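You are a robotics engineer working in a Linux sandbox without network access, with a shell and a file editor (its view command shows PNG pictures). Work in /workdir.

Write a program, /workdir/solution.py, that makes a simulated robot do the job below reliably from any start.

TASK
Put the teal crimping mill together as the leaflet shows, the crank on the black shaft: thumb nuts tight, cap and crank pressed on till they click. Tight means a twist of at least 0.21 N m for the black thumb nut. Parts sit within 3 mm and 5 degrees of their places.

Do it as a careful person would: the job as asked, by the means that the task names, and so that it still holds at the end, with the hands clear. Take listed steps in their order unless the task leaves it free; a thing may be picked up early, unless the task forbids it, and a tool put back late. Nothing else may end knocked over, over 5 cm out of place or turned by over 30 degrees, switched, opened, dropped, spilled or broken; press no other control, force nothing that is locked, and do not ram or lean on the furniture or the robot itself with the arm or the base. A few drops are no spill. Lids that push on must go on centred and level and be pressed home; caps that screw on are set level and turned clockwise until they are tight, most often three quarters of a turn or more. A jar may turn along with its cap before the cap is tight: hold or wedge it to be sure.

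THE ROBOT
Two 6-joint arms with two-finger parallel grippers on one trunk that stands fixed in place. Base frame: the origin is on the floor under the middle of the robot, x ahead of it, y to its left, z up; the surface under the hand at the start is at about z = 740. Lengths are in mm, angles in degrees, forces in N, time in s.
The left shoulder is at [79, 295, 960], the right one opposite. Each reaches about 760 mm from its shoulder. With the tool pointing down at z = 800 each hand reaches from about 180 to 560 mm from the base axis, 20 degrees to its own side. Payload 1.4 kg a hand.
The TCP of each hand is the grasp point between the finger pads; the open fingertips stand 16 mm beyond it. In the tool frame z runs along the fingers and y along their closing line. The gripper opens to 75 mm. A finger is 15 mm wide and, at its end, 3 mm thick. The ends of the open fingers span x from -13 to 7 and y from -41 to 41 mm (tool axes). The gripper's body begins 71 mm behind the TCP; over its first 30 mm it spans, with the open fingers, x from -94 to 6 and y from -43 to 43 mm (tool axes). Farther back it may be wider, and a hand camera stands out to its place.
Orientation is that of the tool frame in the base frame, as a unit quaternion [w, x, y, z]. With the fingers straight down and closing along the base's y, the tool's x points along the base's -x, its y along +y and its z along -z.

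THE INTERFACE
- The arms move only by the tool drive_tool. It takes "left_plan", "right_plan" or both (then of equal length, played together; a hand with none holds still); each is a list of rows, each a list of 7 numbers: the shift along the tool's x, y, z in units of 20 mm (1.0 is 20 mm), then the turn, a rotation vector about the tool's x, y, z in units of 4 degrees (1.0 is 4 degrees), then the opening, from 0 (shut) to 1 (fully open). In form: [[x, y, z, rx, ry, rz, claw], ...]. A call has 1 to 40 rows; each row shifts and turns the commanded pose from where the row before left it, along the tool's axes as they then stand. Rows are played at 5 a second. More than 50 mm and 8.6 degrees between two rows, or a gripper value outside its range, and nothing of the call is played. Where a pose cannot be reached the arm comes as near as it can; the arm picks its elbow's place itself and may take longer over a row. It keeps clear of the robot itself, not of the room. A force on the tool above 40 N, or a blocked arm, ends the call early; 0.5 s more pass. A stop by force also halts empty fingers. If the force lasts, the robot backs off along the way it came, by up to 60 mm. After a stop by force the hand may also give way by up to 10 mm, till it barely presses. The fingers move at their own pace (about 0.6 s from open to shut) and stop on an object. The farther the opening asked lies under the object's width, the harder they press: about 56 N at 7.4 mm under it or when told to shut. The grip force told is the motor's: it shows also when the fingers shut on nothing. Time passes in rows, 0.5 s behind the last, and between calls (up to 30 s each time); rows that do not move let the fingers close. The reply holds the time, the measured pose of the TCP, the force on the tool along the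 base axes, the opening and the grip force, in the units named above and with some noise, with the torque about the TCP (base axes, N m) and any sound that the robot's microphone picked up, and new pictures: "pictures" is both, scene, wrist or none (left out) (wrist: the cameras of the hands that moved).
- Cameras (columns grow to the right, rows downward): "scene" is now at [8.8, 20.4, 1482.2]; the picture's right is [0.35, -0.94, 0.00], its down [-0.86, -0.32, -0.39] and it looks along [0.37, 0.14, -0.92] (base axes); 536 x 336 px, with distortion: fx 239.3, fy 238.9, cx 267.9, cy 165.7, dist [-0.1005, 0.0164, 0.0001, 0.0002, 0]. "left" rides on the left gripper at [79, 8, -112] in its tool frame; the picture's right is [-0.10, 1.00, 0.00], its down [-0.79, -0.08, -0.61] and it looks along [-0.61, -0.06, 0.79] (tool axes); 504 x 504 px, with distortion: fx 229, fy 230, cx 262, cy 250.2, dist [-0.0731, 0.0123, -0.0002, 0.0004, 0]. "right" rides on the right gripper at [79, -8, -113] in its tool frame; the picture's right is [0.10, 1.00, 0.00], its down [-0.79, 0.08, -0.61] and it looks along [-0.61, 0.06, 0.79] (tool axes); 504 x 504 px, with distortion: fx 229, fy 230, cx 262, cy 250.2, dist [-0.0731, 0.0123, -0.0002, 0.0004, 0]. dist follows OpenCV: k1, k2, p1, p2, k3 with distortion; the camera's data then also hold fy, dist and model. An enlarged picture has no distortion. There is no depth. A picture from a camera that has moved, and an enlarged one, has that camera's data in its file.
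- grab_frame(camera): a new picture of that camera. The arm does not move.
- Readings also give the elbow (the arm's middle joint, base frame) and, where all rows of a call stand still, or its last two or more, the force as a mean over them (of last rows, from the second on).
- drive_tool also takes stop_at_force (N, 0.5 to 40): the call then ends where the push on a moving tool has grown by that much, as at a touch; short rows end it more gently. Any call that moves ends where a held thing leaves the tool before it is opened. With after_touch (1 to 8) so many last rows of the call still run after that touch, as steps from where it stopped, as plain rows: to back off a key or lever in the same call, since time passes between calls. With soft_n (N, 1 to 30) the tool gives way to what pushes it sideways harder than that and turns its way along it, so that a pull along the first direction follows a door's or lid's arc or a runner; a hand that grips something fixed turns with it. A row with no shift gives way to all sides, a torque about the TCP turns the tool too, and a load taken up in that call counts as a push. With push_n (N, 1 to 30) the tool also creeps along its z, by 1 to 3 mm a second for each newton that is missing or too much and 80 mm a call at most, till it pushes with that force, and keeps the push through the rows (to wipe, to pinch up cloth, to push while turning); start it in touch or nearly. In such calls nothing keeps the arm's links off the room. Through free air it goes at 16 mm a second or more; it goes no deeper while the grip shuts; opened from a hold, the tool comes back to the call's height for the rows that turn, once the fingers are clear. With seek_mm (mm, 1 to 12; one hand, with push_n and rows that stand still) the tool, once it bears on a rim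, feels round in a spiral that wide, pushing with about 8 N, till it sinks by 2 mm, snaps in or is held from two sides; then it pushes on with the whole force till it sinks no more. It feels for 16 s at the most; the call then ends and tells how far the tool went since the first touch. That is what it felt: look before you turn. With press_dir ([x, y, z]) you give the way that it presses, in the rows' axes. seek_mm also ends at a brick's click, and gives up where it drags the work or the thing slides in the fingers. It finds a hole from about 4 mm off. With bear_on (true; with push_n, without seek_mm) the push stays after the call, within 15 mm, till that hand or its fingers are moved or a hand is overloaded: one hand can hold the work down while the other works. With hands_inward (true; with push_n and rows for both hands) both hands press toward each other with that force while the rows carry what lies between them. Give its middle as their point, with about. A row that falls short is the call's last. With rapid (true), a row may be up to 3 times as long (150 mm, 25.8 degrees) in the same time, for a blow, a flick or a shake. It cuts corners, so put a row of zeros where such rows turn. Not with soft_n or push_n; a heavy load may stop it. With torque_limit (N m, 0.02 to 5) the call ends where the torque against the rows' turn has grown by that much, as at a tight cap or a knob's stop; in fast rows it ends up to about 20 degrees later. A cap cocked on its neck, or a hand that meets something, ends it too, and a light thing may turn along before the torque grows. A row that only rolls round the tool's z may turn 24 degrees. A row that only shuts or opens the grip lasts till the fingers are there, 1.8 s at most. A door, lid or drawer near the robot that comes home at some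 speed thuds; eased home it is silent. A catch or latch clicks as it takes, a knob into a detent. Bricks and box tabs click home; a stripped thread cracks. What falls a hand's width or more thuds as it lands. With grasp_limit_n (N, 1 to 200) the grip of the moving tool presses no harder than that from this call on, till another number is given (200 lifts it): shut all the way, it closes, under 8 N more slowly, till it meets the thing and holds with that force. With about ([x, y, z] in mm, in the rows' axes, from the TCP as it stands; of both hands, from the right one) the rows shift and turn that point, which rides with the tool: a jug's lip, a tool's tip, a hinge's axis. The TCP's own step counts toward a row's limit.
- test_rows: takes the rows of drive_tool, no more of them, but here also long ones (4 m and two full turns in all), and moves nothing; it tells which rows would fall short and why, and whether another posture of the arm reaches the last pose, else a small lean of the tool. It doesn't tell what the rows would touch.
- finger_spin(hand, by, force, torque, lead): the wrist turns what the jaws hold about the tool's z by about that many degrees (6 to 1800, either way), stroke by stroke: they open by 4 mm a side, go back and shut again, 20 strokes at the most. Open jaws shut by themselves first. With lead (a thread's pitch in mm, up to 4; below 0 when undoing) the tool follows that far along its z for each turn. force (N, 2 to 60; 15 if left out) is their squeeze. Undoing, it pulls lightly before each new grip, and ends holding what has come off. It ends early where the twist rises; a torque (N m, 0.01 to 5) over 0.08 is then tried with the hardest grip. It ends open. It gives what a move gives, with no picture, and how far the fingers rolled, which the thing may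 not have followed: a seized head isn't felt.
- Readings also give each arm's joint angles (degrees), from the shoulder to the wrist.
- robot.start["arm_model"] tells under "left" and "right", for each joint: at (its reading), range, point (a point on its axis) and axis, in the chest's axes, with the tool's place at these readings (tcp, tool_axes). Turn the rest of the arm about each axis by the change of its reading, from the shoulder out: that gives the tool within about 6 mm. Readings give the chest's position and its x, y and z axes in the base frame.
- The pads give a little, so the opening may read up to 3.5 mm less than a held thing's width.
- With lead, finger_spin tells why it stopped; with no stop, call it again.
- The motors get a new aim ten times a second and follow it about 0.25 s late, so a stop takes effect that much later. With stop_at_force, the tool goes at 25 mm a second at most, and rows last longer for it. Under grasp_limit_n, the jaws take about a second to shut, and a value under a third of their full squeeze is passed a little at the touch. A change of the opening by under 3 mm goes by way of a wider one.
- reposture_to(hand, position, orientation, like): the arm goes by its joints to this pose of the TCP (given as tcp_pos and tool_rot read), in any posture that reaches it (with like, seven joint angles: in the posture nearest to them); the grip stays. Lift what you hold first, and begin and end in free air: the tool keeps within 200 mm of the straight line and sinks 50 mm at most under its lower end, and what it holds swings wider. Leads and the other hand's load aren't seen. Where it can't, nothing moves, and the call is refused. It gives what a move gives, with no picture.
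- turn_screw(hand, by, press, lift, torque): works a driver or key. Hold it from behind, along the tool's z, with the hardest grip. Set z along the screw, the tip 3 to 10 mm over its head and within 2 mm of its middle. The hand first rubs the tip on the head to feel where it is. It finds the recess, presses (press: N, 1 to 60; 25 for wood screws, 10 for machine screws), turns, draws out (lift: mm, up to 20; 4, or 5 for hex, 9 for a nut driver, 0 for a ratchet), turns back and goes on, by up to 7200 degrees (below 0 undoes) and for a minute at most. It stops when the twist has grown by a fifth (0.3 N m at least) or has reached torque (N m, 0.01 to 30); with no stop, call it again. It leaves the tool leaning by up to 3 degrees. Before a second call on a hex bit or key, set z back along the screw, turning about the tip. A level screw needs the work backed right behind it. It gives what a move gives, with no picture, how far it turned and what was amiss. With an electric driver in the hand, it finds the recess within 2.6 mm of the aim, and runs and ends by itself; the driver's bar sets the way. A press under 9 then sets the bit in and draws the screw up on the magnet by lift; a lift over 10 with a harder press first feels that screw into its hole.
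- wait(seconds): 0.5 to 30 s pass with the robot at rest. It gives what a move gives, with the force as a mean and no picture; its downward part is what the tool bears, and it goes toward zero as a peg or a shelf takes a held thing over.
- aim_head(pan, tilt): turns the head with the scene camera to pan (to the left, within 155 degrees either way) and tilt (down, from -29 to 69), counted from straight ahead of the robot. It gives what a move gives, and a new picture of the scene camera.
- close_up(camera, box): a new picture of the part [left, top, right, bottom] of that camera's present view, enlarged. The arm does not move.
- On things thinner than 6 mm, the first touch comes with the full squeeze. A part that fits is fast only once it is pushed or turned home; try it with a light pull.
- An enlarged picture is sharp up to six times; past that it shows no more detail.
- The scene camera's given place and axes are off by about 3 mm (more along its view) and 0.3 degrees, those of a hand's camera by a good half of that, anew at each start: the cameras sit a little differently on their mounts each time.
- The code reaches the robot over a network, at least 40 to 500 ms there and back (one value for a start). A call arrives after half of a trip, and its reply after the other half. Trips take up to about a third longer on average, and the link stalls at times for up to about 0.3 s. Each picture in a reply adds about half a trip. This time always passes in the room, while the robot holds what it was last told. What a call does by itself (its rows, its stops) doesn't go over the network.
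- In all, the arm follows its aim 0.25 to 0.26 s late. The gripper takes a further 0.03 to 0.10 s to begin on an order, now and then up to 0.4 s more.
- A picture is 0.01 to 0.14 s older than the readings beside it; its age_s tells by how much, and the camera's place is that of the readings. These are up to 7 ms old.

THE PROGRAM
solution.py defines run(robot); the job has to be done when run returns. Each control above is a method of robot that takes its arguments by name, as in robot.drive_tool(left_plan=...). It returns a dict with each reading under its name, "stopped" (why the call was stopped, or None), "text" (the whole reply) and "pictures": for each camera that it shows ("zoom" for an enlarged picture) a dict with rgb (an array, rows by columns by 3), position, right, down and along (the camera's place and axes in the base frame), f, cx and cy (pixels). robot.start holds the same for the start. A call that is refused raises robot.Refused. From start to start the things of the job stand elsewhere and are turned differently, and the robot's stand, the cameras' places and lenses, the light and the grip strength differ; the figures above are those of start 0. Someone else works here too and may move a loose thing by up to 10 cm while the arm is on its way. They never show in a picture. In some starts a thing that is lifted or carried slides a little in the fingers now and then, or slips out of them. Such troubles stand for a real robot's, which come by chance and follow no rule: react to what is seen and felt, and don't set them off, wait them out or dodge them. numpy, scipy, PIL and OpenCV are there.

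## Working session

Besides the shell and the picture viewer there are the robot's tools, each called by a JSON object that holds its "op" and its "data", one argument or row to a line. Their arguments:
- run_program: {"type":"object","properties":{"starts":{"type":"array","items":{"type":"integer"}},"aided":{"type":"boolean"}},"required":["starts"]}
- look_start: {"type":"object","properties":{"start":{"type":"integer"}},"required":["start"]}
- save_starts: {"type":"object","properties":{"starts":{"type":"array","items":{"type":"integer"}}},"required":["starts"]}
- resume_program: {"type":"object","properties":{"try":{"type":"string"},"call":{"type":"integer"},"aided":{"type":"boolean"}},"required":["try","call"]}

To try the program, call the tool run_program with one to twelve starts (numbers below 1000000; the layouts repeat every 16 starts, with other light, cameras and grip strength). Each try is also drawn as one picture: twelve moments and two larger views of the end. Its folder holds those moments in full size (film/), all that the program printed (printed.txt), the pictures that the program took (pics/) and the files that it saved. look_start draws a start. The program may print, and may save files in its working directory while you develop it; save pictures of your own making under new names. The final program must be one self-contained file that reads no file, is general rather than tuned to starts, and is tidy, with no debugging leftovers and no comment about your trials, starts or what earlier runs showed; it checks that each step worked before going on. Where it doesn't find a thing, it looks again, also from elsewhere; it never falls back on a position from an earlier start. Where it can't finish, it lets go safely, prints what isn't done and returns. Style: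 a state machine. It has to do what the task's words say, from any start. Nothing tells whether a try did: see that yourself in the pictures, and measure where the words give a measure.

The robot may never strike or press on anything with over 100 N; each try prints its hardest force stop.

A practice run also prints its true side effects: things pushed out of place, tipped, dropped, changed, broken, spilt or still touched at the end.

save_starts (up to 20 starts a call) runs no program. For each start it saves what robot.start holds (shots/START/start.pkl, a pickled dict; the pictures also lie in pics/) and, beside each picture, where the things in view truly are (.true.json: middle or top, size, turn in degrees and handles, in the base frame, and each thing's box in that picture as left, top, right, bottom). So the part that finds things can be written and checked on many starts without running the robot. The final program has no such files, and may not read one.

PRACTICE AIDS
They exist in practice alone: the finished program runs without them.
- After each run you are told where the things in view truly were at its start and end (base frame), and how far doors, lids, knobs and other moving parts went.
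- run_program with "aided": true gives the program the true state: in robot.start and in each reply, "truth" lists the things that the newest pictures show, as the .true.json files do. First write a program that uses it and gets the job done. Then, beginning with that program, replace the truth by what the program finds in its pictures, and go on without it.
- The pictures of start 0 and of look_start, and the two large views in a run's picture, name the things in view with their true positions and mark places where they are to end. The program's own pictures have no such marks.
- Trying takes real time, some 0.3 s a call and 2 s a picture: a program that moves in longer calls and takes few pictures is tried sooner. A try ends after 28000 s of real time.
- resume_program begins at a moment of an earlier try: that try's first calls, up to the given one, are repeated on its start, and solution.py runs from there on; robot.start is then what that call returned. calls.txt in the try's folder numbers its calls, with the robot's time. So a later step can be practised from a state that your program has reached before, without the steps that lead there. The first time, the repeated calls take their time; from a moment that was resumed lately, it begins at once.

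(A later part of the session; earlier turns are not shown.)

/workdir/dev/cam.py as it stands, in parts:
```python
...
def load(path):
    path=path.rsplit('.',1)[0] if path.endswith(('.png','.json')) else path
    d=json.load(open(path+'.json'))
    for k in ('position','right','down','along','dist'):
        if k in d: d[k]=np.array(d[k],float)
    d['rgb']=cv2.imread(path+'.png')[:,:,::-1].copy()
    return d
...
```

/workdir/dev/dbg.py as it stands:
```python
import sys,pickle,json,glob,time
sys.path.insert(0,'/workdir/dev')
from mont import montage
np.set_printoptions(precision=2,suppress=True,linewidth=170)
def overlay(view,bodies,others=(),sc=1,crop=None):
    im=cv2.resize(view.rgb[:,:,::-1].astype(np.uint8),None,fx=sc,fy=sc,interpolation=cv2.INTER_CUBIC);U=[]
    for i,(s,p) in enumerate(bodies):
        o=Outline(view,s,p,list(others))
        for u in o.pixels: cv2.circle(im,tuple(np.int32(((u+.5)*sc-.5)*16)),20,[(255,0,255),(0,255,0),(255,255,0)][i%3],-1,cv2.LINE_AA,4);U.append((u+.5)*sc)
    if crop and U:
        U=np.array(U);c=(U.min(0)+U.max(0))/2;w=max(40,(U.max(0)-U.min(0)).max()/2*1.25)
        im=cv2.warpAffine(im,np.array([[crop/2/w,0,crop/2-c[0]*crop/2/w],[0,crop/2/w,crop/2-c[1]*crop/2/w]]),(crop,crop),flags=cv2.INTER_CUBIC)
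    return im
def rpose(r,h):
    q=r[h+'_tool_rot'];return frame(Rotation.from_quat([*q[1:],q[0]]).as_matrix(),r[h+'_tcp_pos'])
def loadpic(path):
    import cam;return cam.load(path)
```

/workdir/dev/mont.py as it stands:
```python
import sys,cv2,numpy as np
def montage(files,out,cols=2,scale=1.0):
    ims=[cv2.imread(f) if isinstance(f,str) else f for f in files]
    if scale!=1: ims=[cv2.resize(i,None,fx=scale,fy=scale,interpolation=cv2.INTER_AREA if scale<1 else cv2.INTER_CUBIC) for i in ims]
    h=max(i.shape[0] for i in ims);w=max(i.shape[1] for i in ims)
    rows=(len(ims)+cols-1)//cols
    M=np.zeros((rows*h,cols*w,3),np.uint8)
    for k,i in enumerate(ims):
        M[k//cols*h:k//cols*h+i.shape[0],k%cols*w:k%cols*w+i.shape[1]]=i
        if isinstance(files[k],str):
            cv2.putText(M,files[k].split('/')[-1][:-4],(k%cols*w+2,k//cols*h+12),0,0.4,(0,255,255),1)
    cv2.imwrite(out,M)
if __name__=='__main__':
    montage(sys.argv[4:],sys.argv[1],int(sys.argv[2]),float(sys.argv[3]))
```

{"op": "run_program", "data": {
  "starts": [0,1,2,3,4,5,6,7,8,9,10,11],
  "aided": true
}}

```text
start 0: the program ran to its end; ended at 6 s after 8 calls; force stops 0; side effects: none; picture: runs/009_start0/film.png
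truly, at the start (base frame, mm): brass bush middle [267.0, 141.0, 749.0], turned -162.0 degrees; silver shafted roller middle [496.0, 193.0, 754.0], turned -16.0 degrees; nylon gear middle [205.0, -10.0, 748.0], turned -87.0 degrees; brass bush middle [459.0, 68.0, 749.0], turned -110.0 degrees; black shafted roller middle [397.0, 342.0, 808.0], turned -91.0 degrees; nylon gear middle [499.0, 6.0, 748.0], turned -119.0 degrees; bridge bar middle [323.0, -151.0, 762.0], turned -118.0 degrees; black thumb nut middle [324.0, 348.0, 748.0], turned -80.0 degrees; black thumb nut middle [297.0, 82.0, 748.0], turned -90.0 degrees; red shaft cap middle [326.0, 158.0, 746.0], turned -87.0 degrees; red crank middle [255.0, -190.0, 756.0], turned 128.0 degrees; parts board middle [299.0, -139.0, 752.0], turned -118.0 degrees; roller block middle [397.0, 307.0, 753.0], turned -91.0 degrees; pink crepe daisy middle [363.0, 460.0, 781.0], turned -90.0 degrees; white crepe daisy middle [438.0, 460.0, 781.0], turned -90.0 degrees; stem block middle [398.0, 500.0, 757.0], turned -90.0 degrees
truly, at the end (base frame, mm): brass bush middle [267.0, 141.0, 749.0], turned -162.0 degrees; silver shafted roller middle [496.0, 193.0, 754.0], turned -16.0 degrees; nylon gear middle [205.0, -10.0, 748.0], turned -87.0 degrees; brass bush middle [459.0, 68.0, 749.0], turned -110.0 degrees; black shafted roller middle [397.0, 342.0, 808.0], turned -91.0 degrees; nylon gear middle [499.0, 6.0, 748.0], turned -119.0 degrees; bridge bar middle [323.0, -151.0, 762.0], turned -118.0 degrees; black thumb nut middle [324.0, 348.0, 748.0], turned -80.0 degrees; black thumb nut middle [297.0, 82.0, 748.0], turned -90.0 degrees; red shaft cap middle [326.0, 158.0, 746.0], turned -87.0 degrees; red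 crank middle [255.0, -190.0, 756.0], turned 128.0 degrees; large petal middle [254.0, -480.0, 767.0], turned 0.0 degrees; large petal middle [254.0, -550.0, 767.0], turned 0.0 degrees; name plate middle [248.0, 515.0, 769.0], turned -90.0 degrees; large petal middle [254.0, -410.0, 767.0], turned 0.0 degrees; large petal middle [254.0, -620.0, 767.0], turned 0.0 degrees

start 1: the program ran to its end; ended at 5 s after 8 calls; force stops 0; side effects: none; picture: runs/009_start1/film.png
truly, at the start (base frame, mm): brass bush middle [375.0, 348.0, 749.0], turned 104.0 degrees; silver shafted roller middle [279.0, 211.0, 754.0], turned 151.0 degrees; nylon gear middle [312.0, -57.0, 748.0], turned 68.0 degrees; brass bush middle [593.0, 41.0, 749.0], turned 128.0 degrees; black shafted roller middle [523.0, 290.0, 808.0], turned -64.0 degrees; nylon gear middle [421.0, -97.0, 748.0], turned -76.0 degrees; bridge bar middle [546.0, -179.0, 762.0], turned -97.0 degrees; black thumb nut middle [309.0, 82.0, 748.0], turned 67.0 degrees; black thumb nut middle [388.0, 51.0, 748.0], turned 175.0 degrees; red shaft cap middle [401.0, 125.0, 746.0], turned 85.0 degrees; red crank middle [302.0, -197.0, 749.0], turned -1.0 degrees; roller block middle [538.0, 258.0, 753.0], turned -64.0 degrees; parts board middle [520.0, -175.0, 752.0], turned -97.0 degrees; pink crepe daisy middle [463.0, 460.0, 781.0], turned -90.0 degrees; large petal middle [354.0, -410.0, 767.0], turned 0.0 degrees; name plate middle [348.0, 515.0, 769.0], turned -90.0 degrees
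truly, at the end (base frame, mm): brass bush middle [375.0, 348.0, 749.0], turned 104.0 degrees; silver shafted roller middle [279.0, 211.0, 754.0], turned 151.0 degrees; nylon gear middle [312.0, -57.0, 748.0], turned 68.0 degrees; brass bush middle [593.0, 41.0, 749.0], turned 128.0 degrees; black shafted roller middle [523.0, 290.0, 808.0], turned -64.0 degrees; nylon gear middle [421.0, -97.0, 748.0], turned -76.0 degrees; bridge bar middle [546.0, -179.0, 762.0], turned -97.0 degrees; black thumb nut middle [309.0, 82.0, 748.0], turned 67.0 degrees; black thumb nut middle [388.0, 51.0, 748.0], turned 175.0 degrees; red shaft cap middle [401.0, 125.0, 746.0], turned 85.0 degrees; red crank middle [302.0, -197.0, 749.0], turned -1.0 degrees; large petal middle [354.0, -480.0, 767.0], turned 0.0 degrees; large petal middle [354.0, -550.0, 767.0], turned 0.0 degrees; name plate middle [348.0, 515.0, 769.0], turned -90.0 degrees; petal drying bar middle [323.0, -515.0, 750.0], turned -90.0 degrees; large petal middle [354.0, -410.0, 767.0], turned 0.0 degrees

start 2: the program ran to its end; ended at 5 s after 8 calls; force stops 0; side effects: none; picture: runs/009_start2/film.png
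truly, at the start (base frame, mm): brass bush middle [390.0, 308.0, 749.0], turned 131.0 degrees; silver shafted roller middle [588.0, 321.0, 754.0], turned 72.0 degrees; nylon gear middle [369.0, -193.0, 748.0], turned -36.0 degrees; brass bush middle [321.0, 269.0, 749.0], turned -12.0 degrees; black shafted roller middle [522.0, 219.0, 808.0], turned -94.0 degrees; nylon gear middle [402.0, 157.0, 748.0], turned 87.0 degrees; bridge bar middle [521.0, -262.0, 762.0], turned -84.0 degrees; black thumb nut middle [313.0, 121.0, 748.0], turned -86.0 degrees; black thumb nut middle [549.0, -9.0, 748.0], turned -162.0 degrees; red shaft cap middle [312.0, -79.0, 746.0], turned -140.0 degrees; red crank middle [372.0, -3.0, 749.0], turned -9.0 degrees; name plate middle [348.0, 465.0, 769.0], turned -90.0 degrees; slotted block middle [348.0, 465.0, 749.0], turned -90.0 degrees; pink crepe daisy middle [463.0, 410.0, 781.0], turned -90.0 degrees; dry foam block middle [353.0, 685.0, 766.0], turned -88.0 degrees; stem block middle [498.0, 450.0, 757.0], turned -90.0 degrees
truly, at the end (base frame, mm): brass bush middle [390.0, 308.0, 749.0], turned 131.0 degrees; silver shafted roller middle [588.0, 321.0, 754.0], turned 72.0 degrees; nylon gear middle [369.0, -193.0, 748.0], turned -36.0 degrees; brass bush middle [321.0, 269.0, 749.0], turned -12.0 degrees; black shafted roller middle [522.0, 219.0, 808.0], turned -94.0 degrees; nylon gear middle [402.0, 157.0, 748.0], turned 87.0 degrees; bridge bar middle [521.0, -262.0, 762.0], turned -84.0 degrees; black thumb nut middle [313.0, 121.0, 748.0], turned -86.0 degrees; black thumb nut middle [549.0, -9.0, 748.0], turned -162.0 degrees; red shaft cap middle [312.0, -79.0, 746.0], turned -140.0 degrees; red crank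 middle [372.0, -3.0, 749.0], turned -9.0 degrees; large petal middle [354.0, -530.0, 767.0], turned 0.0 degrees; large petal middle [354.0, -460.0, 767.0], turned 0.0 degrees; name plate middle [348.0, 465.0, 769.0], turned -90.0 degrees; large petal middle [354.0, -600.0, 767.0], turned 0.0 degrees; petal drying bar middle [323.0, -565.0, 750.0], turned -90.0 degrees

start 3: the program ran to its end; ended at 5 s after 8 calls; force stops 0; side effects: none; picture: runs/009_start3/film.png
truly, at the start (base frame, mm): brass bush middle [403.0, 181.0, 749.0], turned -147.0 degrees; silver shafted roller middle [531.0, -86.0, 754.0], turned 0.0 degrees; nylon gear middle [578.0, -200.0, 748.0], turned -48.0 degrees; brass bush middle [427.0, 271.0, 749.0], turned -178.0 degrees; black shafted roller middle [493.0, 187.0, 808.0], turned -53.0 degrees; nylon gear middle [340.0, -198.0, 748.0], turned 30.0 degrees; bridge bar middle [496.0, -297.0, 762.0], turned -79.0 degrees; black thumb nut middle [589.0, 19.0, 748.0], turned -47.0 degrees; black thumb nut middle [318.0, -76.0, 748.0], turned -108.0 degrees; red shaft cap middle [274.0, -55.0, 746.0], turned 35.0 degrees; red crank middle [290.0, -362.0, 749.0], turned -173.0 degrees; parts board middle [469.0, -303.0, 752.0], turned -79.0 degrees; large petal middle [304.0, -510.0, 767.0], turned 0.0 degrees; large petal middle [434.0, -510.0, 767.0], turned 0.0 degrees; roller block middle [514.0, 159.0, 753.0], turned -53.0 degrees; pink crepe daisy middle [413.0, 360.0, 781.0], turned -90.0 degrees
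truly, at the end (base frame, mm): brass bush middle [403.0, 181.0, 749.0], turned -147.0 degrees; silver shafted roller middle [531.0, -86.0, 754.0], turned 0.0 degrees; nylon gear middle [578.0, -200.0, 748.0], turned -48.0 degrees; brass bush middle [427.0, 271.0, 749.0], turned -178.0 degrees; black shafted roller middle [493.0, 187.0, 808.0], turned -53.0 degrees; nylon gear middle [340.0, -198.0, 748.0], turned 30.0 degrees; bridge bar middle [496.0, -297.0, 762.0], turned -79.0 degrees; black thumb nut middle [589.0, 19.0, 748.0], turned -47.0 degrees; black thumb nut middle [318.0, -76.0, 748.0], turned -108.0 degrees; red shaft cap middle [274.0, -55.0, 746.0], turned 35.0 degrees; red crank middle [290.0, -362.0, 749.0], turned -173.0 degrees; large petal middle [304.0, -510.0, 767.0], turned 0.0 degrees; large petal middle [304.0, -580.0, 767.0], turned 0.0 degrees; name plate middle [298.0, 415.0, 769.0], turned -90.0 degrees; large petal middle [304.0, -650.0, 767.0], turned 0.0 degrees; dry foam block middle [303.0, 635.0, 766.0], turned -88.0 degrees

start 4: the program ran to its end; ended at 6 s after 8 calls; force stops 0; side effects: none; picture: runs/009_start4/film.png
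truly, at the start (base frame, mm): brass bush middle [263.0, 20.0, 749.0], turned -176.0 degrees; silver shafted roller middle [355.0, -73.0, 754.0], turned 3.0 degrees; nylon gear middle [457.0, -165.0, 748.0], turned -80.0 degrees; brass bush middle [308.0, -23.0, 749.0], turned -25.0 degrees; black shafted roller middle [535.0, 270.0, 808.0], turned -96.0 degrees; nylon gear middle [300.0, -134.0, 748.0], turned 145.0 degrees; bridge bar middle [488.0, -277.0, 762.0], turned -87.0 degrees; black thumb nut middle [392.0, 199.0, 748.0], turned 70.0 degrees; black thumb nut middle [513.0, -59.0, 748.0], turned -1.0 degrees; red shaft cap middle [349.0, 34.0, 746.0], turned -51.0 degrees; red crank middle [258.0, -244.0, 749.0], turned -46.0 degrees; parts board middle [461.0, -278.0, 752.0], turned -87.0 degrees; large petal middle [304.0, -460.0, 767.0], turned 0.0 degrees; large petal middle [434.0, -460.0, 767.0], turned 0.0 degrees; large petal middle [304.0, -530.0, 767.0], turned 0.0 degrees; large petal middle [434.0, -530.0, 767.0], turned 0.0 degrees
truly, at the end (base frame, mm): brass bush middle [263.0, 20.0, 749.0], turned -176.0 degrees; silver shafted roller middle [355.0, -73.0, 754.0], turned 3.0 degrees; nylon gear middle [457.0, -165.0, 748.0], turned -80.0 degrees; brass bush middle [308.0, -23.0, 749.0], turned -25.0 degrees; black shafted roller middle [535.0, 270.0, 808.0], turned -96.0 degrees; nylon gear middle [300.0, -134.0, 748.0], turned 145.0 degrees; bridge bar middle [488.0, -277.0, 762.0], turned -87.0 degrees; black thumb nut middle [392.0, 199.0, 748.0], turned 70.0 degrees; black thumb nut middle [513.0, -59.0, 748.0], turned -1.0 degrees; red shaft cap middle [349.0, 34.0, 746.0], turned -51.0 degrees; red crank middle [258.0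, -244.0, 749.0], turned -46.0 degrees; large petal middle [304.0, -530.0, 767.0], turned 0.0 degrees; large petal middle [304.0, -460.0, 767.0], turned 0.0 degrees; large petal middle [304.0, -600.0, 767.0], turned 0.0 degrees; name plate middle [298.0, 465.0, 769.0], turned -90.0 degrees; petal drying bar middle [273.0, -565.0, 750.0], turned -90.0 degrees

start 5: the program ran to its end; ended at 5 s after 8 calls; force stops 0; side effects: none; picture: runs/009_start5/film.png
truly, at the start (base frame, mm): brass bush middle [563.0, 157.0, 749.0], turned -81.0 degrees; silver shafted roller middle [361.0, 64.0, 754.0], turned -107.0 degrees; nylon gear middle [615.0, 91.0, 748.0], turned -6.0 degrees; brass bush middle [579.0, 404.0, 749.0], turned -40.0 degrees; black shafted roller middle [487.0, 290.0, 808.0], turned -58.0 degrees; nylon gear middle [387.0, 167.0, 748.0], turned 36.0 degrees; bridge bar middle [492.0, -149.0, 762.0], turned -79.0 degrees; black thumb nut middle [342.0, -2.0, 748.0], turned -5.0 degrees; black thumb nut middle [574.0, -48.0, 748.0], turned 118.0 degrees; red shaft cap middle [378.0, 118.0, 746.0], turned 86.0 degrees; red crank middle [330.0, -70.0, 749.0], turned -124.0 degrees; parts board middle [466.0, -154.0, 752.0], turned -79.0 degrees; roller block middle [506.0, 260.0, 753.0], turned -58.0 degrees; large petal middle [354.0, -360.0, 767.0], turned 0.0 degrees; large petal middle [354.0, -430.0, 767.0], turned 0.0 degrees; large petal middle [484.0, -360.0, 767.0], turned 0.0 degrees
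truly, at the end (base frame, mm): brass bush middle [563.0, 157.0, 749.0], turned -81.0 degrees; silver shafted roller middle [361.0, 64.0, 754.0], turned -107.0 degrees; nylon gear middle [615.0, 91.0, 748.0], turned -6.0 degrees; brass bush middle [579.0, 404.0, 749.0], turned -40.0 degrees; black shafted roller middle [487.0, 290.0, 808.0], turned -58.0 degrees; nylon gear middle [387.0, 167.0, 748.0], turned 36.0 degrees; bridge bar middle [492.0, -149.0, 762.0], turned -79.0 degrees; black thumb nut middle [342.0, -2.0, 748.0], turned -5.0 degrees; black thumb nut middle [574.0, -48.0, 748.0], turned 118.0 degrees; red shaft cap middle [378.0, 118.0, 746.0], turned 86.0 degrees; red crank middle [330.0, -70.0, 749.0], turned -124.0 degrees; name plate middle [348.0, 565.0, 769.0], turned -90.0 degrees; large petal middle [354.0, -500.0, 767.0], turned 0.0 degrees; large petal middle [354.0, -570.0, 767.0], turned 0.0 degrees; petal drying bar middle [323.0, -465.0, 750.0], turned -90.0 degrees; large petal middle [354.0, -430.0, 767.0], turned 0.0 degrees

start 6: the program ran to its end; ended at 6 s after 8 calls; force stops 0; side effects: none; picture: runs/009_start6/film.png
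truly, at the start (base frame, mm): brass bush middle [300.0, 289.0, 749.0], turned 157.0 degrees; silver shafted roller middle [250.0, 111.0, 754.0], turned 111.0 degrees; nylon gear middle [274.0, -46.0, 748.0], turned 4.0 degrees; brass bush middle [188.0, 243.0, 749.0], turned -119.0 degrees; black shafted roller middle [376.0, 232.0, 808.0], turned -83.0 degrees; nylon gear middle [211.0, -269.0, 748.0], turned -134.0 degrees; bridge bar middle [450.0, -290.0, 762.0], turned -51.0 degrees; black thumb nut middle [512.0, -41.0, 748.0], turned 1.0 degrees; black thumb nut middle [307.0, 11.0, 748.0], turned -146.0 degrees; red shaft cap middle [489.0, 46.0, 746.0], turned 51.0 degrees; red crank middle [261.0, -143.0, 749.0], turned 81.0 degrees; large petal middle [254.0, -510.0, 767.0], turned 0.0 degrees; large petal middle [254.0, -580.0, 767.0], turned 0.0 degrees; large petal middle [384.0, -510.0, 767.0], turned 0.0 degrees; roller block middle [380.0, 197.0, 753.0], turned -83.0 degrees; large petal middle [384.0, -580.0, 767.0], turned 0.0 degrees
truly, at the end (base frame, mm): brass bush middle [300.0, 289.0, 749.0], turned 157.0 degrees; silver shafted roller middle [250.0, 111.0, 754.0], turned 111.0 degrees; nylon gear middle [274.0, -46.0, 748.0], turned 4.0 degrees; brass bush middle [188.0, 243.0, 749.0], turned -119.0 degrees; black shafted roller middle [376.0, 232.0, 808.0], turned -83.0 degrees; nylon gear middle [211.0, -269.0, 748.0], turned -134.0 degrees; bridge bar middle [450.0, -290.0, 762.0], turned -51.0 degrees; black thumb nut middle [512.0, -41.0, 748.0], turned 1.0 degrees; black thumb nut middle [307.0, 11.0, 748.0], turned -146.0 degrees; red shaft cap middle [489.0, 46.0, 746.0], turned 51.0 degrees; red crank middle [261.0,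 -143.0, 749.0], turned 81.0 degrees; large petal middle [254.0, -510.0, 767.0], turned 0.0 degrees; large petal middle [254.0, -580.0, 767.0], turned 0.0 degrees; large petal middle [254.0, -650.0, 767.0], turned 0.0 degrees; name plate middle [248.0, 415.0, 769.0], turned -90.0 degrees; petal drying bar middle [223.0, -615.0, 750.0], turned -90.0 degrees

start 7: the program ran to its end; ended at 6 s after 8 calls; force stops 0; side effects: none; picture: runs/009_start7/film.png
truly, at the start (base frame, mm): brass bush middle [460.0, 100.0, 749.0], turned 116.0 degrees; silver shafted roller middle [267.0, 37.0, 754.0], turned -170.0 degrees; nylon gear middle [509.0, -62.0, 748.0], turned -54.0 degrees; brass bush middle [249.0, 198.0, 749.0], turned -69.0 degrees; black shafted roller middle [410.0, 241.0, 808.0], turned -68.0 degrees; nylon gear middle [306.0, -205.0, 748.0], turned -17.0 degrees; bridge bar middle [477.0, -234.0, 762.0], turned -81.0 degrees; black thumb nut middle [206.0, -7.0, 748.0], turned 47.0 degrees; black thumb nut middle [447.0, -51.0, 748.0], turned -40.0 degrees; red shaft cap middle [332.0, -121.0, 746.0], turned -114.0 degrees; red crank middle [249.0, -85.0, 749.0], turned 48.0 degrees; parts board middle [451.0, -238.0, 752.0], turned -81.0 degrees; roller block middle [423.0, 208.0, 753.0], turned -68.0 degrees; pink crepe daisy middle [363.0, 410.0, 781.0], turned -90.0 degrees; large petal middle [254.0, -460.0, 767.0], turned 0.0 degrees; large petal middle [384.0, -460.0, 767.0], turned 0.0 degrees
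truly, at the end (base frame, mm): brass bush middle [460.0, 100.0, 749.0], turned 116.0 degrees; silver shafted roller middle [267.0, 37.0, 754.0], turned -170.0 degrees; nylon gear middle [509.0, -62.0, 748.0], turned -54.0 degrees; brass bush middle [249.0, 198.0, 749.0], turned -69.0 degrees; black shafted roller middle [410.0, 241.0, 808.0], turned -68.0 degrees; nylon gear middle [306.0, -205.0, 748.0], turned -17.0 degrees; bridge bar middle [477.0, -234.0, 762.0], turned -81.0 degrees; black thumb nut middle [206.0, -7.0, 748.0], turned 47.0 degrees; black thumb nut middle [447.0, -51.0, 748.0], turned -40.0 degrees; red shaft cap middle [332.0, -121.0, 746.0], turned -114.0 degrees; red crank middle [249.0, -85.0, 749.0], turned 48.0 degrees; large petal middle [254.0, -530.0, 767.0], turned 0.0 degrees; large petal middle [254.0, -460.0, 767.0], turned 0.0 degrees; large petal middle [254.0, -600.0, 767.0], turned 0.0 degrees; name plate middle [248.0, 465.0, 769.0], turned -90.0 degrees; petal drying bar middle [223.0, -565.0, 750.0], turned -90.0 degrees

start 8: the program ran to its end; ended at 10 s after 8 calls; force stops 0; side effects: none; picture: runs/009_start8/film.png
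truly, at the start (base frame, mm): brass bush middle [360.0, 224.0, 749.0], turned 68.0 degrees; silver shafted roller middle [289.0, 77.0, 754.0], turned -98.0 degrees; nylon gear middle [338.0, -145.0, 748.0], turned -33.0 degrees; brass bush middle [527.0, 40.0, 749.0], turned -86.0 degrees; black shafted roller middle [458.0, 245.0, 808.0], turned -90.0 degrees; nylon gear middle [381.0, 111.0, 748.0], turned 4.0 degrees; bridge bar middle [514.0, -217.0, 762.0], turned -87.0 degrees; black thumb nut middle [543.0, 200.0, 748.0], turned -122.0 degrees; black thumb nut middle [488.0, 314.0, 748.0], turned 121.0 degrees; red shaft cap middle [249.0, 152.0, 746.0], turned 170.0 degrees; red crank middle [306.0, -41.0, 749.0], turned -26.0 degrees; roller block middle [458.0, 210.0, 753.0], turned -90.0 degrees; pink crepe daisy middle [413.0, 410.0, 781.0], turned -90.0 degrees; parts board middle [487.0, -219.0, 752.0], turned -87.0 degrees; name plate middle [298.0, 465.0, 769.0], turned -90.0 degrees; white crepe daisy middle [488.0, 410.0, 781.0], turned -90.0 degrees
truly, at the end (base frame, mm): brass bush middle [360.0, 224.0, 749.0], turned 68.0 degrees; silver shafted roller middle [289.0, 77.0, 754.0], turned -98.0 degrees; nylon gear middle [338.0, -145.0, 748.0], turned -33.0 degrees; brass bush middle [527.0, 40.0, 749.0], turned -86.0 degrees; black shafted roller middle [458.0, 245.0, 808.0], turned -90.0 degrees; nylon gear middle [381.0, 111.0, 748.0], turned 4.0 degrees; bridge bar middle [514.0, -217.0, 762.0], turned -87.0 degrees; black thumb nut middle [543.0, 200.0, 748.0], turned -122.0 degrees; black thumb nut middle [488.0, 314.0, 748.0], turned 121.0 degrees; red shaft cap middle [249.0, 152.0, 746.0], turned 170.0 degrees; red crank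 middle [306.0, -41.0, 749.0], turned -26.0 degrees; large petal middle [304.0, -530.0, 767.0], turned 0.0 degrees; large petal middle [304.0, -460.0, 767.0], turned 0.0 degrees; large petal middle [304.0, -600.0, 767.0], turned 0.0 degrees; name plate middle [298.0, 465.0, 769.0], turned -90.0 degrees; petal drying bar middle [273.0, -565.0, 750.0], turned -90.0 degrees

start 9: the program ran to its end; ended at 7 s after 8 calls; force stops 0; side effects: none; picture: runs/009_start9/film.png
truly, at the start (base frame, mm): brass bush middle [387.0, 283.0, 749.0], turned -75.0 degrees; silver shafted roller middle [479.0, 9.0, 754.0], turned -158.0 degrees; nylon gear middle [231.0, -308.0, 748.0], turned -12.0 degrees; brass bush middle [231.0, 231.0, 749.0], turned 62.0 degrees; black shafted roller middle [381.0, 178.0, 808.0], turned -96.0 degrees; nylon gear middle [247.0, -153.0, 748.0], turned 47.0 degrees; bridge bar middle [443.0, -308.0, 762.0], turned -87.0 degrees; black thumb nut middle [538.0, 129.0, 748.0], turned -159.0 degrees; black thumb nut middle [228.0, 131.0, 748.0], turned 85.0 degrees; red shaft cap middle [484.0, -155.0, 746.0], turned -122.0 degrees; red crank middle [459.0, -73.0, 749.0], turned 10.0 degrees; roller block middle [377.0, 144.0, 753.0], turned -96.0 degrees; parts board middle [416.0, -309.0, 752.0], turned -87.0 degrees; pink crepe daisy middle [363.0, 360.0, 781.0], turned -90.0 degrees; white crepe daisy middle [438.0, 360.0, 781.0], turned -90.0 degrees; name plate middle [248.0, 415.0, 769.0], turned -90.0 degrees
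truly, at the end (base frame, mm): brass bush middle [387.0, 283.0, 749.0], turned -75.0 degrees; silver shafted roller middle [479.0, 9.0, 754.0], turned -158.0 degrees; nylon gear middle [231.0, -308.0, 748.0], turned -12.0 degrees; brass bush middle [231.0, 231.0, 749.0], turned 62.0 degrees; black shafted roller middle [381.0, 178.0, 808.0], turned -96.0 degrees; nylon gear middle [247.0, -153.0, 748.0], turned 47.0 degrees; bridge bar middle [443.0, -308.0, 762.0], turned -87.0 degrees; black thumb nut middle [538.0, 129.0, 748.0], turned -159.0 degrees; black thumb nut middle [228.0, 131.0, 748.0], turned 85.0 degrees; red shaft cap middle [484.0, -155.0, 746.0], turned -122.0 degrees; red crank middle [459.0, -73.0, 749.0], turned 10.0 degrees; large petal middle [254.0, -510.0, 767.0], turned 0.0 degrees; large petal middle [254.0, -580.0, 767.0], turned 0.0 degrees; large petal middle [254.0, -650.0, 767.0], turned 0.0 degrees; name plate middle [248.0, 415.0, 769.0], turned -90.0 degrees; petal drying bar middle [223.0, -615.0, 750.0], turned -90.0 degrees

start 10: the program ran to its end; ended at 6 s after 8 calls; force stops 0; side effects: none; picture: runs/009_start10/film.png
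truly, at the start (base frame, mm): brass bush middle [590.0, 104.0, 749.0], turned -170.0 degrees; silver shafted roller middle [379.0, 258.0, 754.0], turned 12.0 degrees; nylon gear middle [448.0, -191.0, 748.0], turned 101.0 degrees; brass bush middle [331.0, 3.0, 749.0], turned -96.0 degrees; black shafted roller middle [519.0, 291.0, 808.0], turned -90.0 degrees; nylon gear middle [410.0, -301.0, 748.0], turned -26.0 degrees; bridge bar middle [565.0, -243.0, 762.0], turned -92.0 degrees; black thumb nut middle [355.0, 47.0, 748.0], turned 19.0 degrees; black thumb nut middle [586.0, -107.0, 748.0], turned -180.0 degrees; red shaft cap middle [283.0, 85.0, 746.0], turned 14.0 degrees; red crank middle [382.0, -60.0, 749.0], turned -105.0 degrees; parts board middle [538.0, -242.0, 752.0], turned -92.0 degrees; large petal middle [354.0, -460.0, 767.0], turned 0.0 degrees; roller block middle [519.0, 256.0, 753.0], turned -90.0 degrees; large petal middle [484.0, -460.0, 767.0], turned 0.0 degrees; pink crepe daisy middle [463.0, 410.0, 781.0], turned -90.0 degrees
truly, at the end (base frame, mm): brass bush middle [590.0, 104.0, 749.0], turned -170.0 degrees; silver shafted roller middle [379.0, 258.0, 754.0], turned 12.0 degrees; nylon gear middle [448.0, -191.0, 748.0], turned 101.0 degrees; brass bush middle [331.0, 3.0, 749.0], turned -96.0 degrees; black shafted roller middle [519.0, 291.0, 808.0], turned -90.0 degrees; nylon gear middle [410.0, -301.0, 748.0], turned -26.0 degrees; bridge bar middle [565.0, -243.0, 762.0], turned -92.0 degrees; black thumb nut middle [355.0, 47.0, 748.0], turned 19.0 degrees; black thumb nut middle [586.0, -107.0, 748.0], turned -180.0 degrees; red shaft cap middle [283.0, 85.0, 746.0], turned 14.0 degrees; red crank middle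 [382.0, -60.0, 749.0], turned -105.0 degrees; large petal middle [354.0, -530.0, 767.0], turned 0.0 degrees; name plate middle [348.0, 465.0, 769.0], turned -90.0 degrees; large petal middle [354.0, -460.0, 767.0], turned 0.0 degrees; large petal middle [354.0, -600.0, 767.0], turned 0.0 degrees; petal drying bar middle [323.0, -565.0, 750.0], turned -90.0 degrees

start 11: the program ran to its end; ended at 8 s after 8 calls; force stops 0; side effects: none; picture: runs/009_start11/film.png
truly, at the start (base frame, mm): brass bush middle [586.0, 352.0, 749.0], turned -72.0 degrees; silver shafted roller middle [362.0, -49.0, 754.0], turned -1.0 degrees; nylon gear middle [307.0, 136.0, 748.0], turned 79.0 degrees; brass bush middle [318.0, 85.0, 749.0], turned 36.0 degrees; black shafted roller middle [406.0, 277.0, 808.0], turned -60.0 degrees; nylon gear middle [274.0, -107.0, 748.0], turned 160.0 degrees; bridge bar middle [431.0, -222.0, 762.0], turned -87.0 degrees; black thumb nut middle [551.0, 293.0, 748.0], turned 1.0 degrees; black thumb nut middle [307.0, -55.0, 748.0], turned -164.0 degrees; red shaft cap middle [554.0, 33.0, 746.0], turned 19.0 degrees; red crank middle [532.0, -36.0, 749.0], turned -128.0 degrees; name plate middle [298.0, 515.0, 769.0], turned -90.0 degrees; slotted block middle [298.0, 515.0, 749.0], turned -90.0 degrees; pink crepe daisy middle [413.0, 460.0, 781.0], turned -90.0 degrees; stem block middle [448.0, 500.0, 757.0], turned -90.0 degrees; white crepe daisy middle [488.0, 460.0, 781.0], turned -90.0 degrees
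truly, at the end (base frame, mm): brass bush middle [586.0, 352.0, 749.0], turned -72.0 degrees; silver shafted roller middle [362.0, -49.0, 754.0], turned -1.0 degrees; nylon gear middle [307.0, 136.0, 748.0], turned 79.0 degrees; brass bush middle [318.0, 85.0, 749.0], turned 36.0 degrees; black shafted roller middle [406.0, 277.0, 808.0], turned -60.0 degrees; nylon gear middle [274.0, -107.0, 748.0], turned 160.0 degrees; bridge bar middle [431.0, -222.0, 762.0], turned -87.0 degrees; black thumb nut middle [551.0, 293.0, 748.0], turned 1.0 degrees; black thumb nut middle [307.0, -55.0, 748.0], turned -164.0 degrees; red shaft cap middle [554.0, 33.0, 746.0], turned 19.0 degrees; red crank middle [532.0, -36.0, 749.0], turned -128.0 degrees; name plate middle [298.0, 515.0, 769.0], turned -90.0 degrees; large petal middle [304.0, -550.0, 767.0], turned 0.0 degrees; large petal middle [304.0, -480.0, 767.0], turned 0.0 degrees; large petal middle [304.0, -620.0, 767.0], turned 0.0 degrees; petal drying bar middle [273.0, -515.0, 750.0], turned -90.0 degrees
```

```bash
cd /workdir
cat > dev/t_stitch.py <<'EOF'
def stitch(tiles):
    focal=min(t['f'] for t in tiles)
    spans=np.array([[(np.array(c)-[t['cx'],t['cy']])*focal/t['f'] for c in ((0,0),np.array(t['rgb'].shape[1::-1])-1)] for t in tiles])
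    low,high=spans[:,0].min(0),spans[:,1].max(0)
    size=tuple(np.ceil(high-low).astype(int))
    rgb=np.zeros((size[1],size[0],3),np.uint8)
    for t,(a,b) in zip(tiles,spans):
        m=np.array([[focal/t['f'],0,a[0]-low[0]],[0,focal/t['f'],a[1]-low[1]]])
        cv2.warpAffine(t['rgb'],m,size,rgb,cv2.INTER_LINEAR,cv2.BORDER_TRANSPARENT)
    return {**tiles[0],'rgb':rgb,'f':focal,'cx':-low[0],'cy':-low[1]}
ims=[]
for s in range(12):
    d=pickle.load(open(f'runs/009_start{s}/survey.pkl','rb'))
    p=stitch(d['tiles']);print(s,p['rgb'].shape,[round(t['f']) for t in d['tiles']],np.ptp([t['along'] for t in d['tiles']],axis=0))
    cv2.imwrite(f'/tmp/st{s}.png',p['rgb'][:,:,::-1])
montage([f'/tmp/st{s}.png' for s in (0,3,5,7,9,10)],'/tmp/m.png',2,0.6)
EOF
cat > dev/r.sh <<'EOF'
#!/bin/bash
# run a test script with all sources and debug helpers in front
cd /workdir; cat dev/src/*.py dev/dbg.py "$1" > /tmp/run_$$.py; shift; python /tmp/run_$$.py "$@"
EOF
chmod +x dev/r.sh; dev/r.sh dev/t_stitch.py
```

```text
0 (640, 1463, 3) [1047, 1040, 1086, 1086, 1048, 1042] [0. 0. 0.]
1 (640, 1463, 3) [1048, 1039, 1084, 1083, 1048, 1039] [0. 0. 0.]
2 (640, 1460, 3) [1044, 1036, 1081, 1080, 1046, 1037] [0. 0. 0.]
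3 (640, 1464, 3) [1048, 1042, 1086, 1084, 1049, 1042] [0. 0. 0.]
4 (640, 1463, 3) [1046, 1039, 1083, 1082, 1047, 1039] [0. 0. 0.]
5 (640, 1463, 3) [1045, 1038, 1081, 1081, 1045, 1039] [0. 0. 0.]
6 (640, 1465, 3) [1049, 1042, 1086, 1086, 1050, 1042] [0. 0. 0.]
7 (640, 1463, 3) [1046, 1040, 1083, 1082, 1046, 1041] [0. 0. 0.]
8 (639, 1463, 3) [1049, 1040, 1084, 1083, 1048, 1042] [0. 0. 0.]
9 (641, 1465, 3) [1050, 1043, 1085, 1084, 1050, 1043] [0. 0. 0.]
10 (640, 1461, 3) [1047, 1037, 1081, 1082, 1046, 1038] [0. 0. 0.]
11 (639, 1461, 3) [1046, 1036, 1082, 1079, 1046, 1036] [0. 0. 0.]
```

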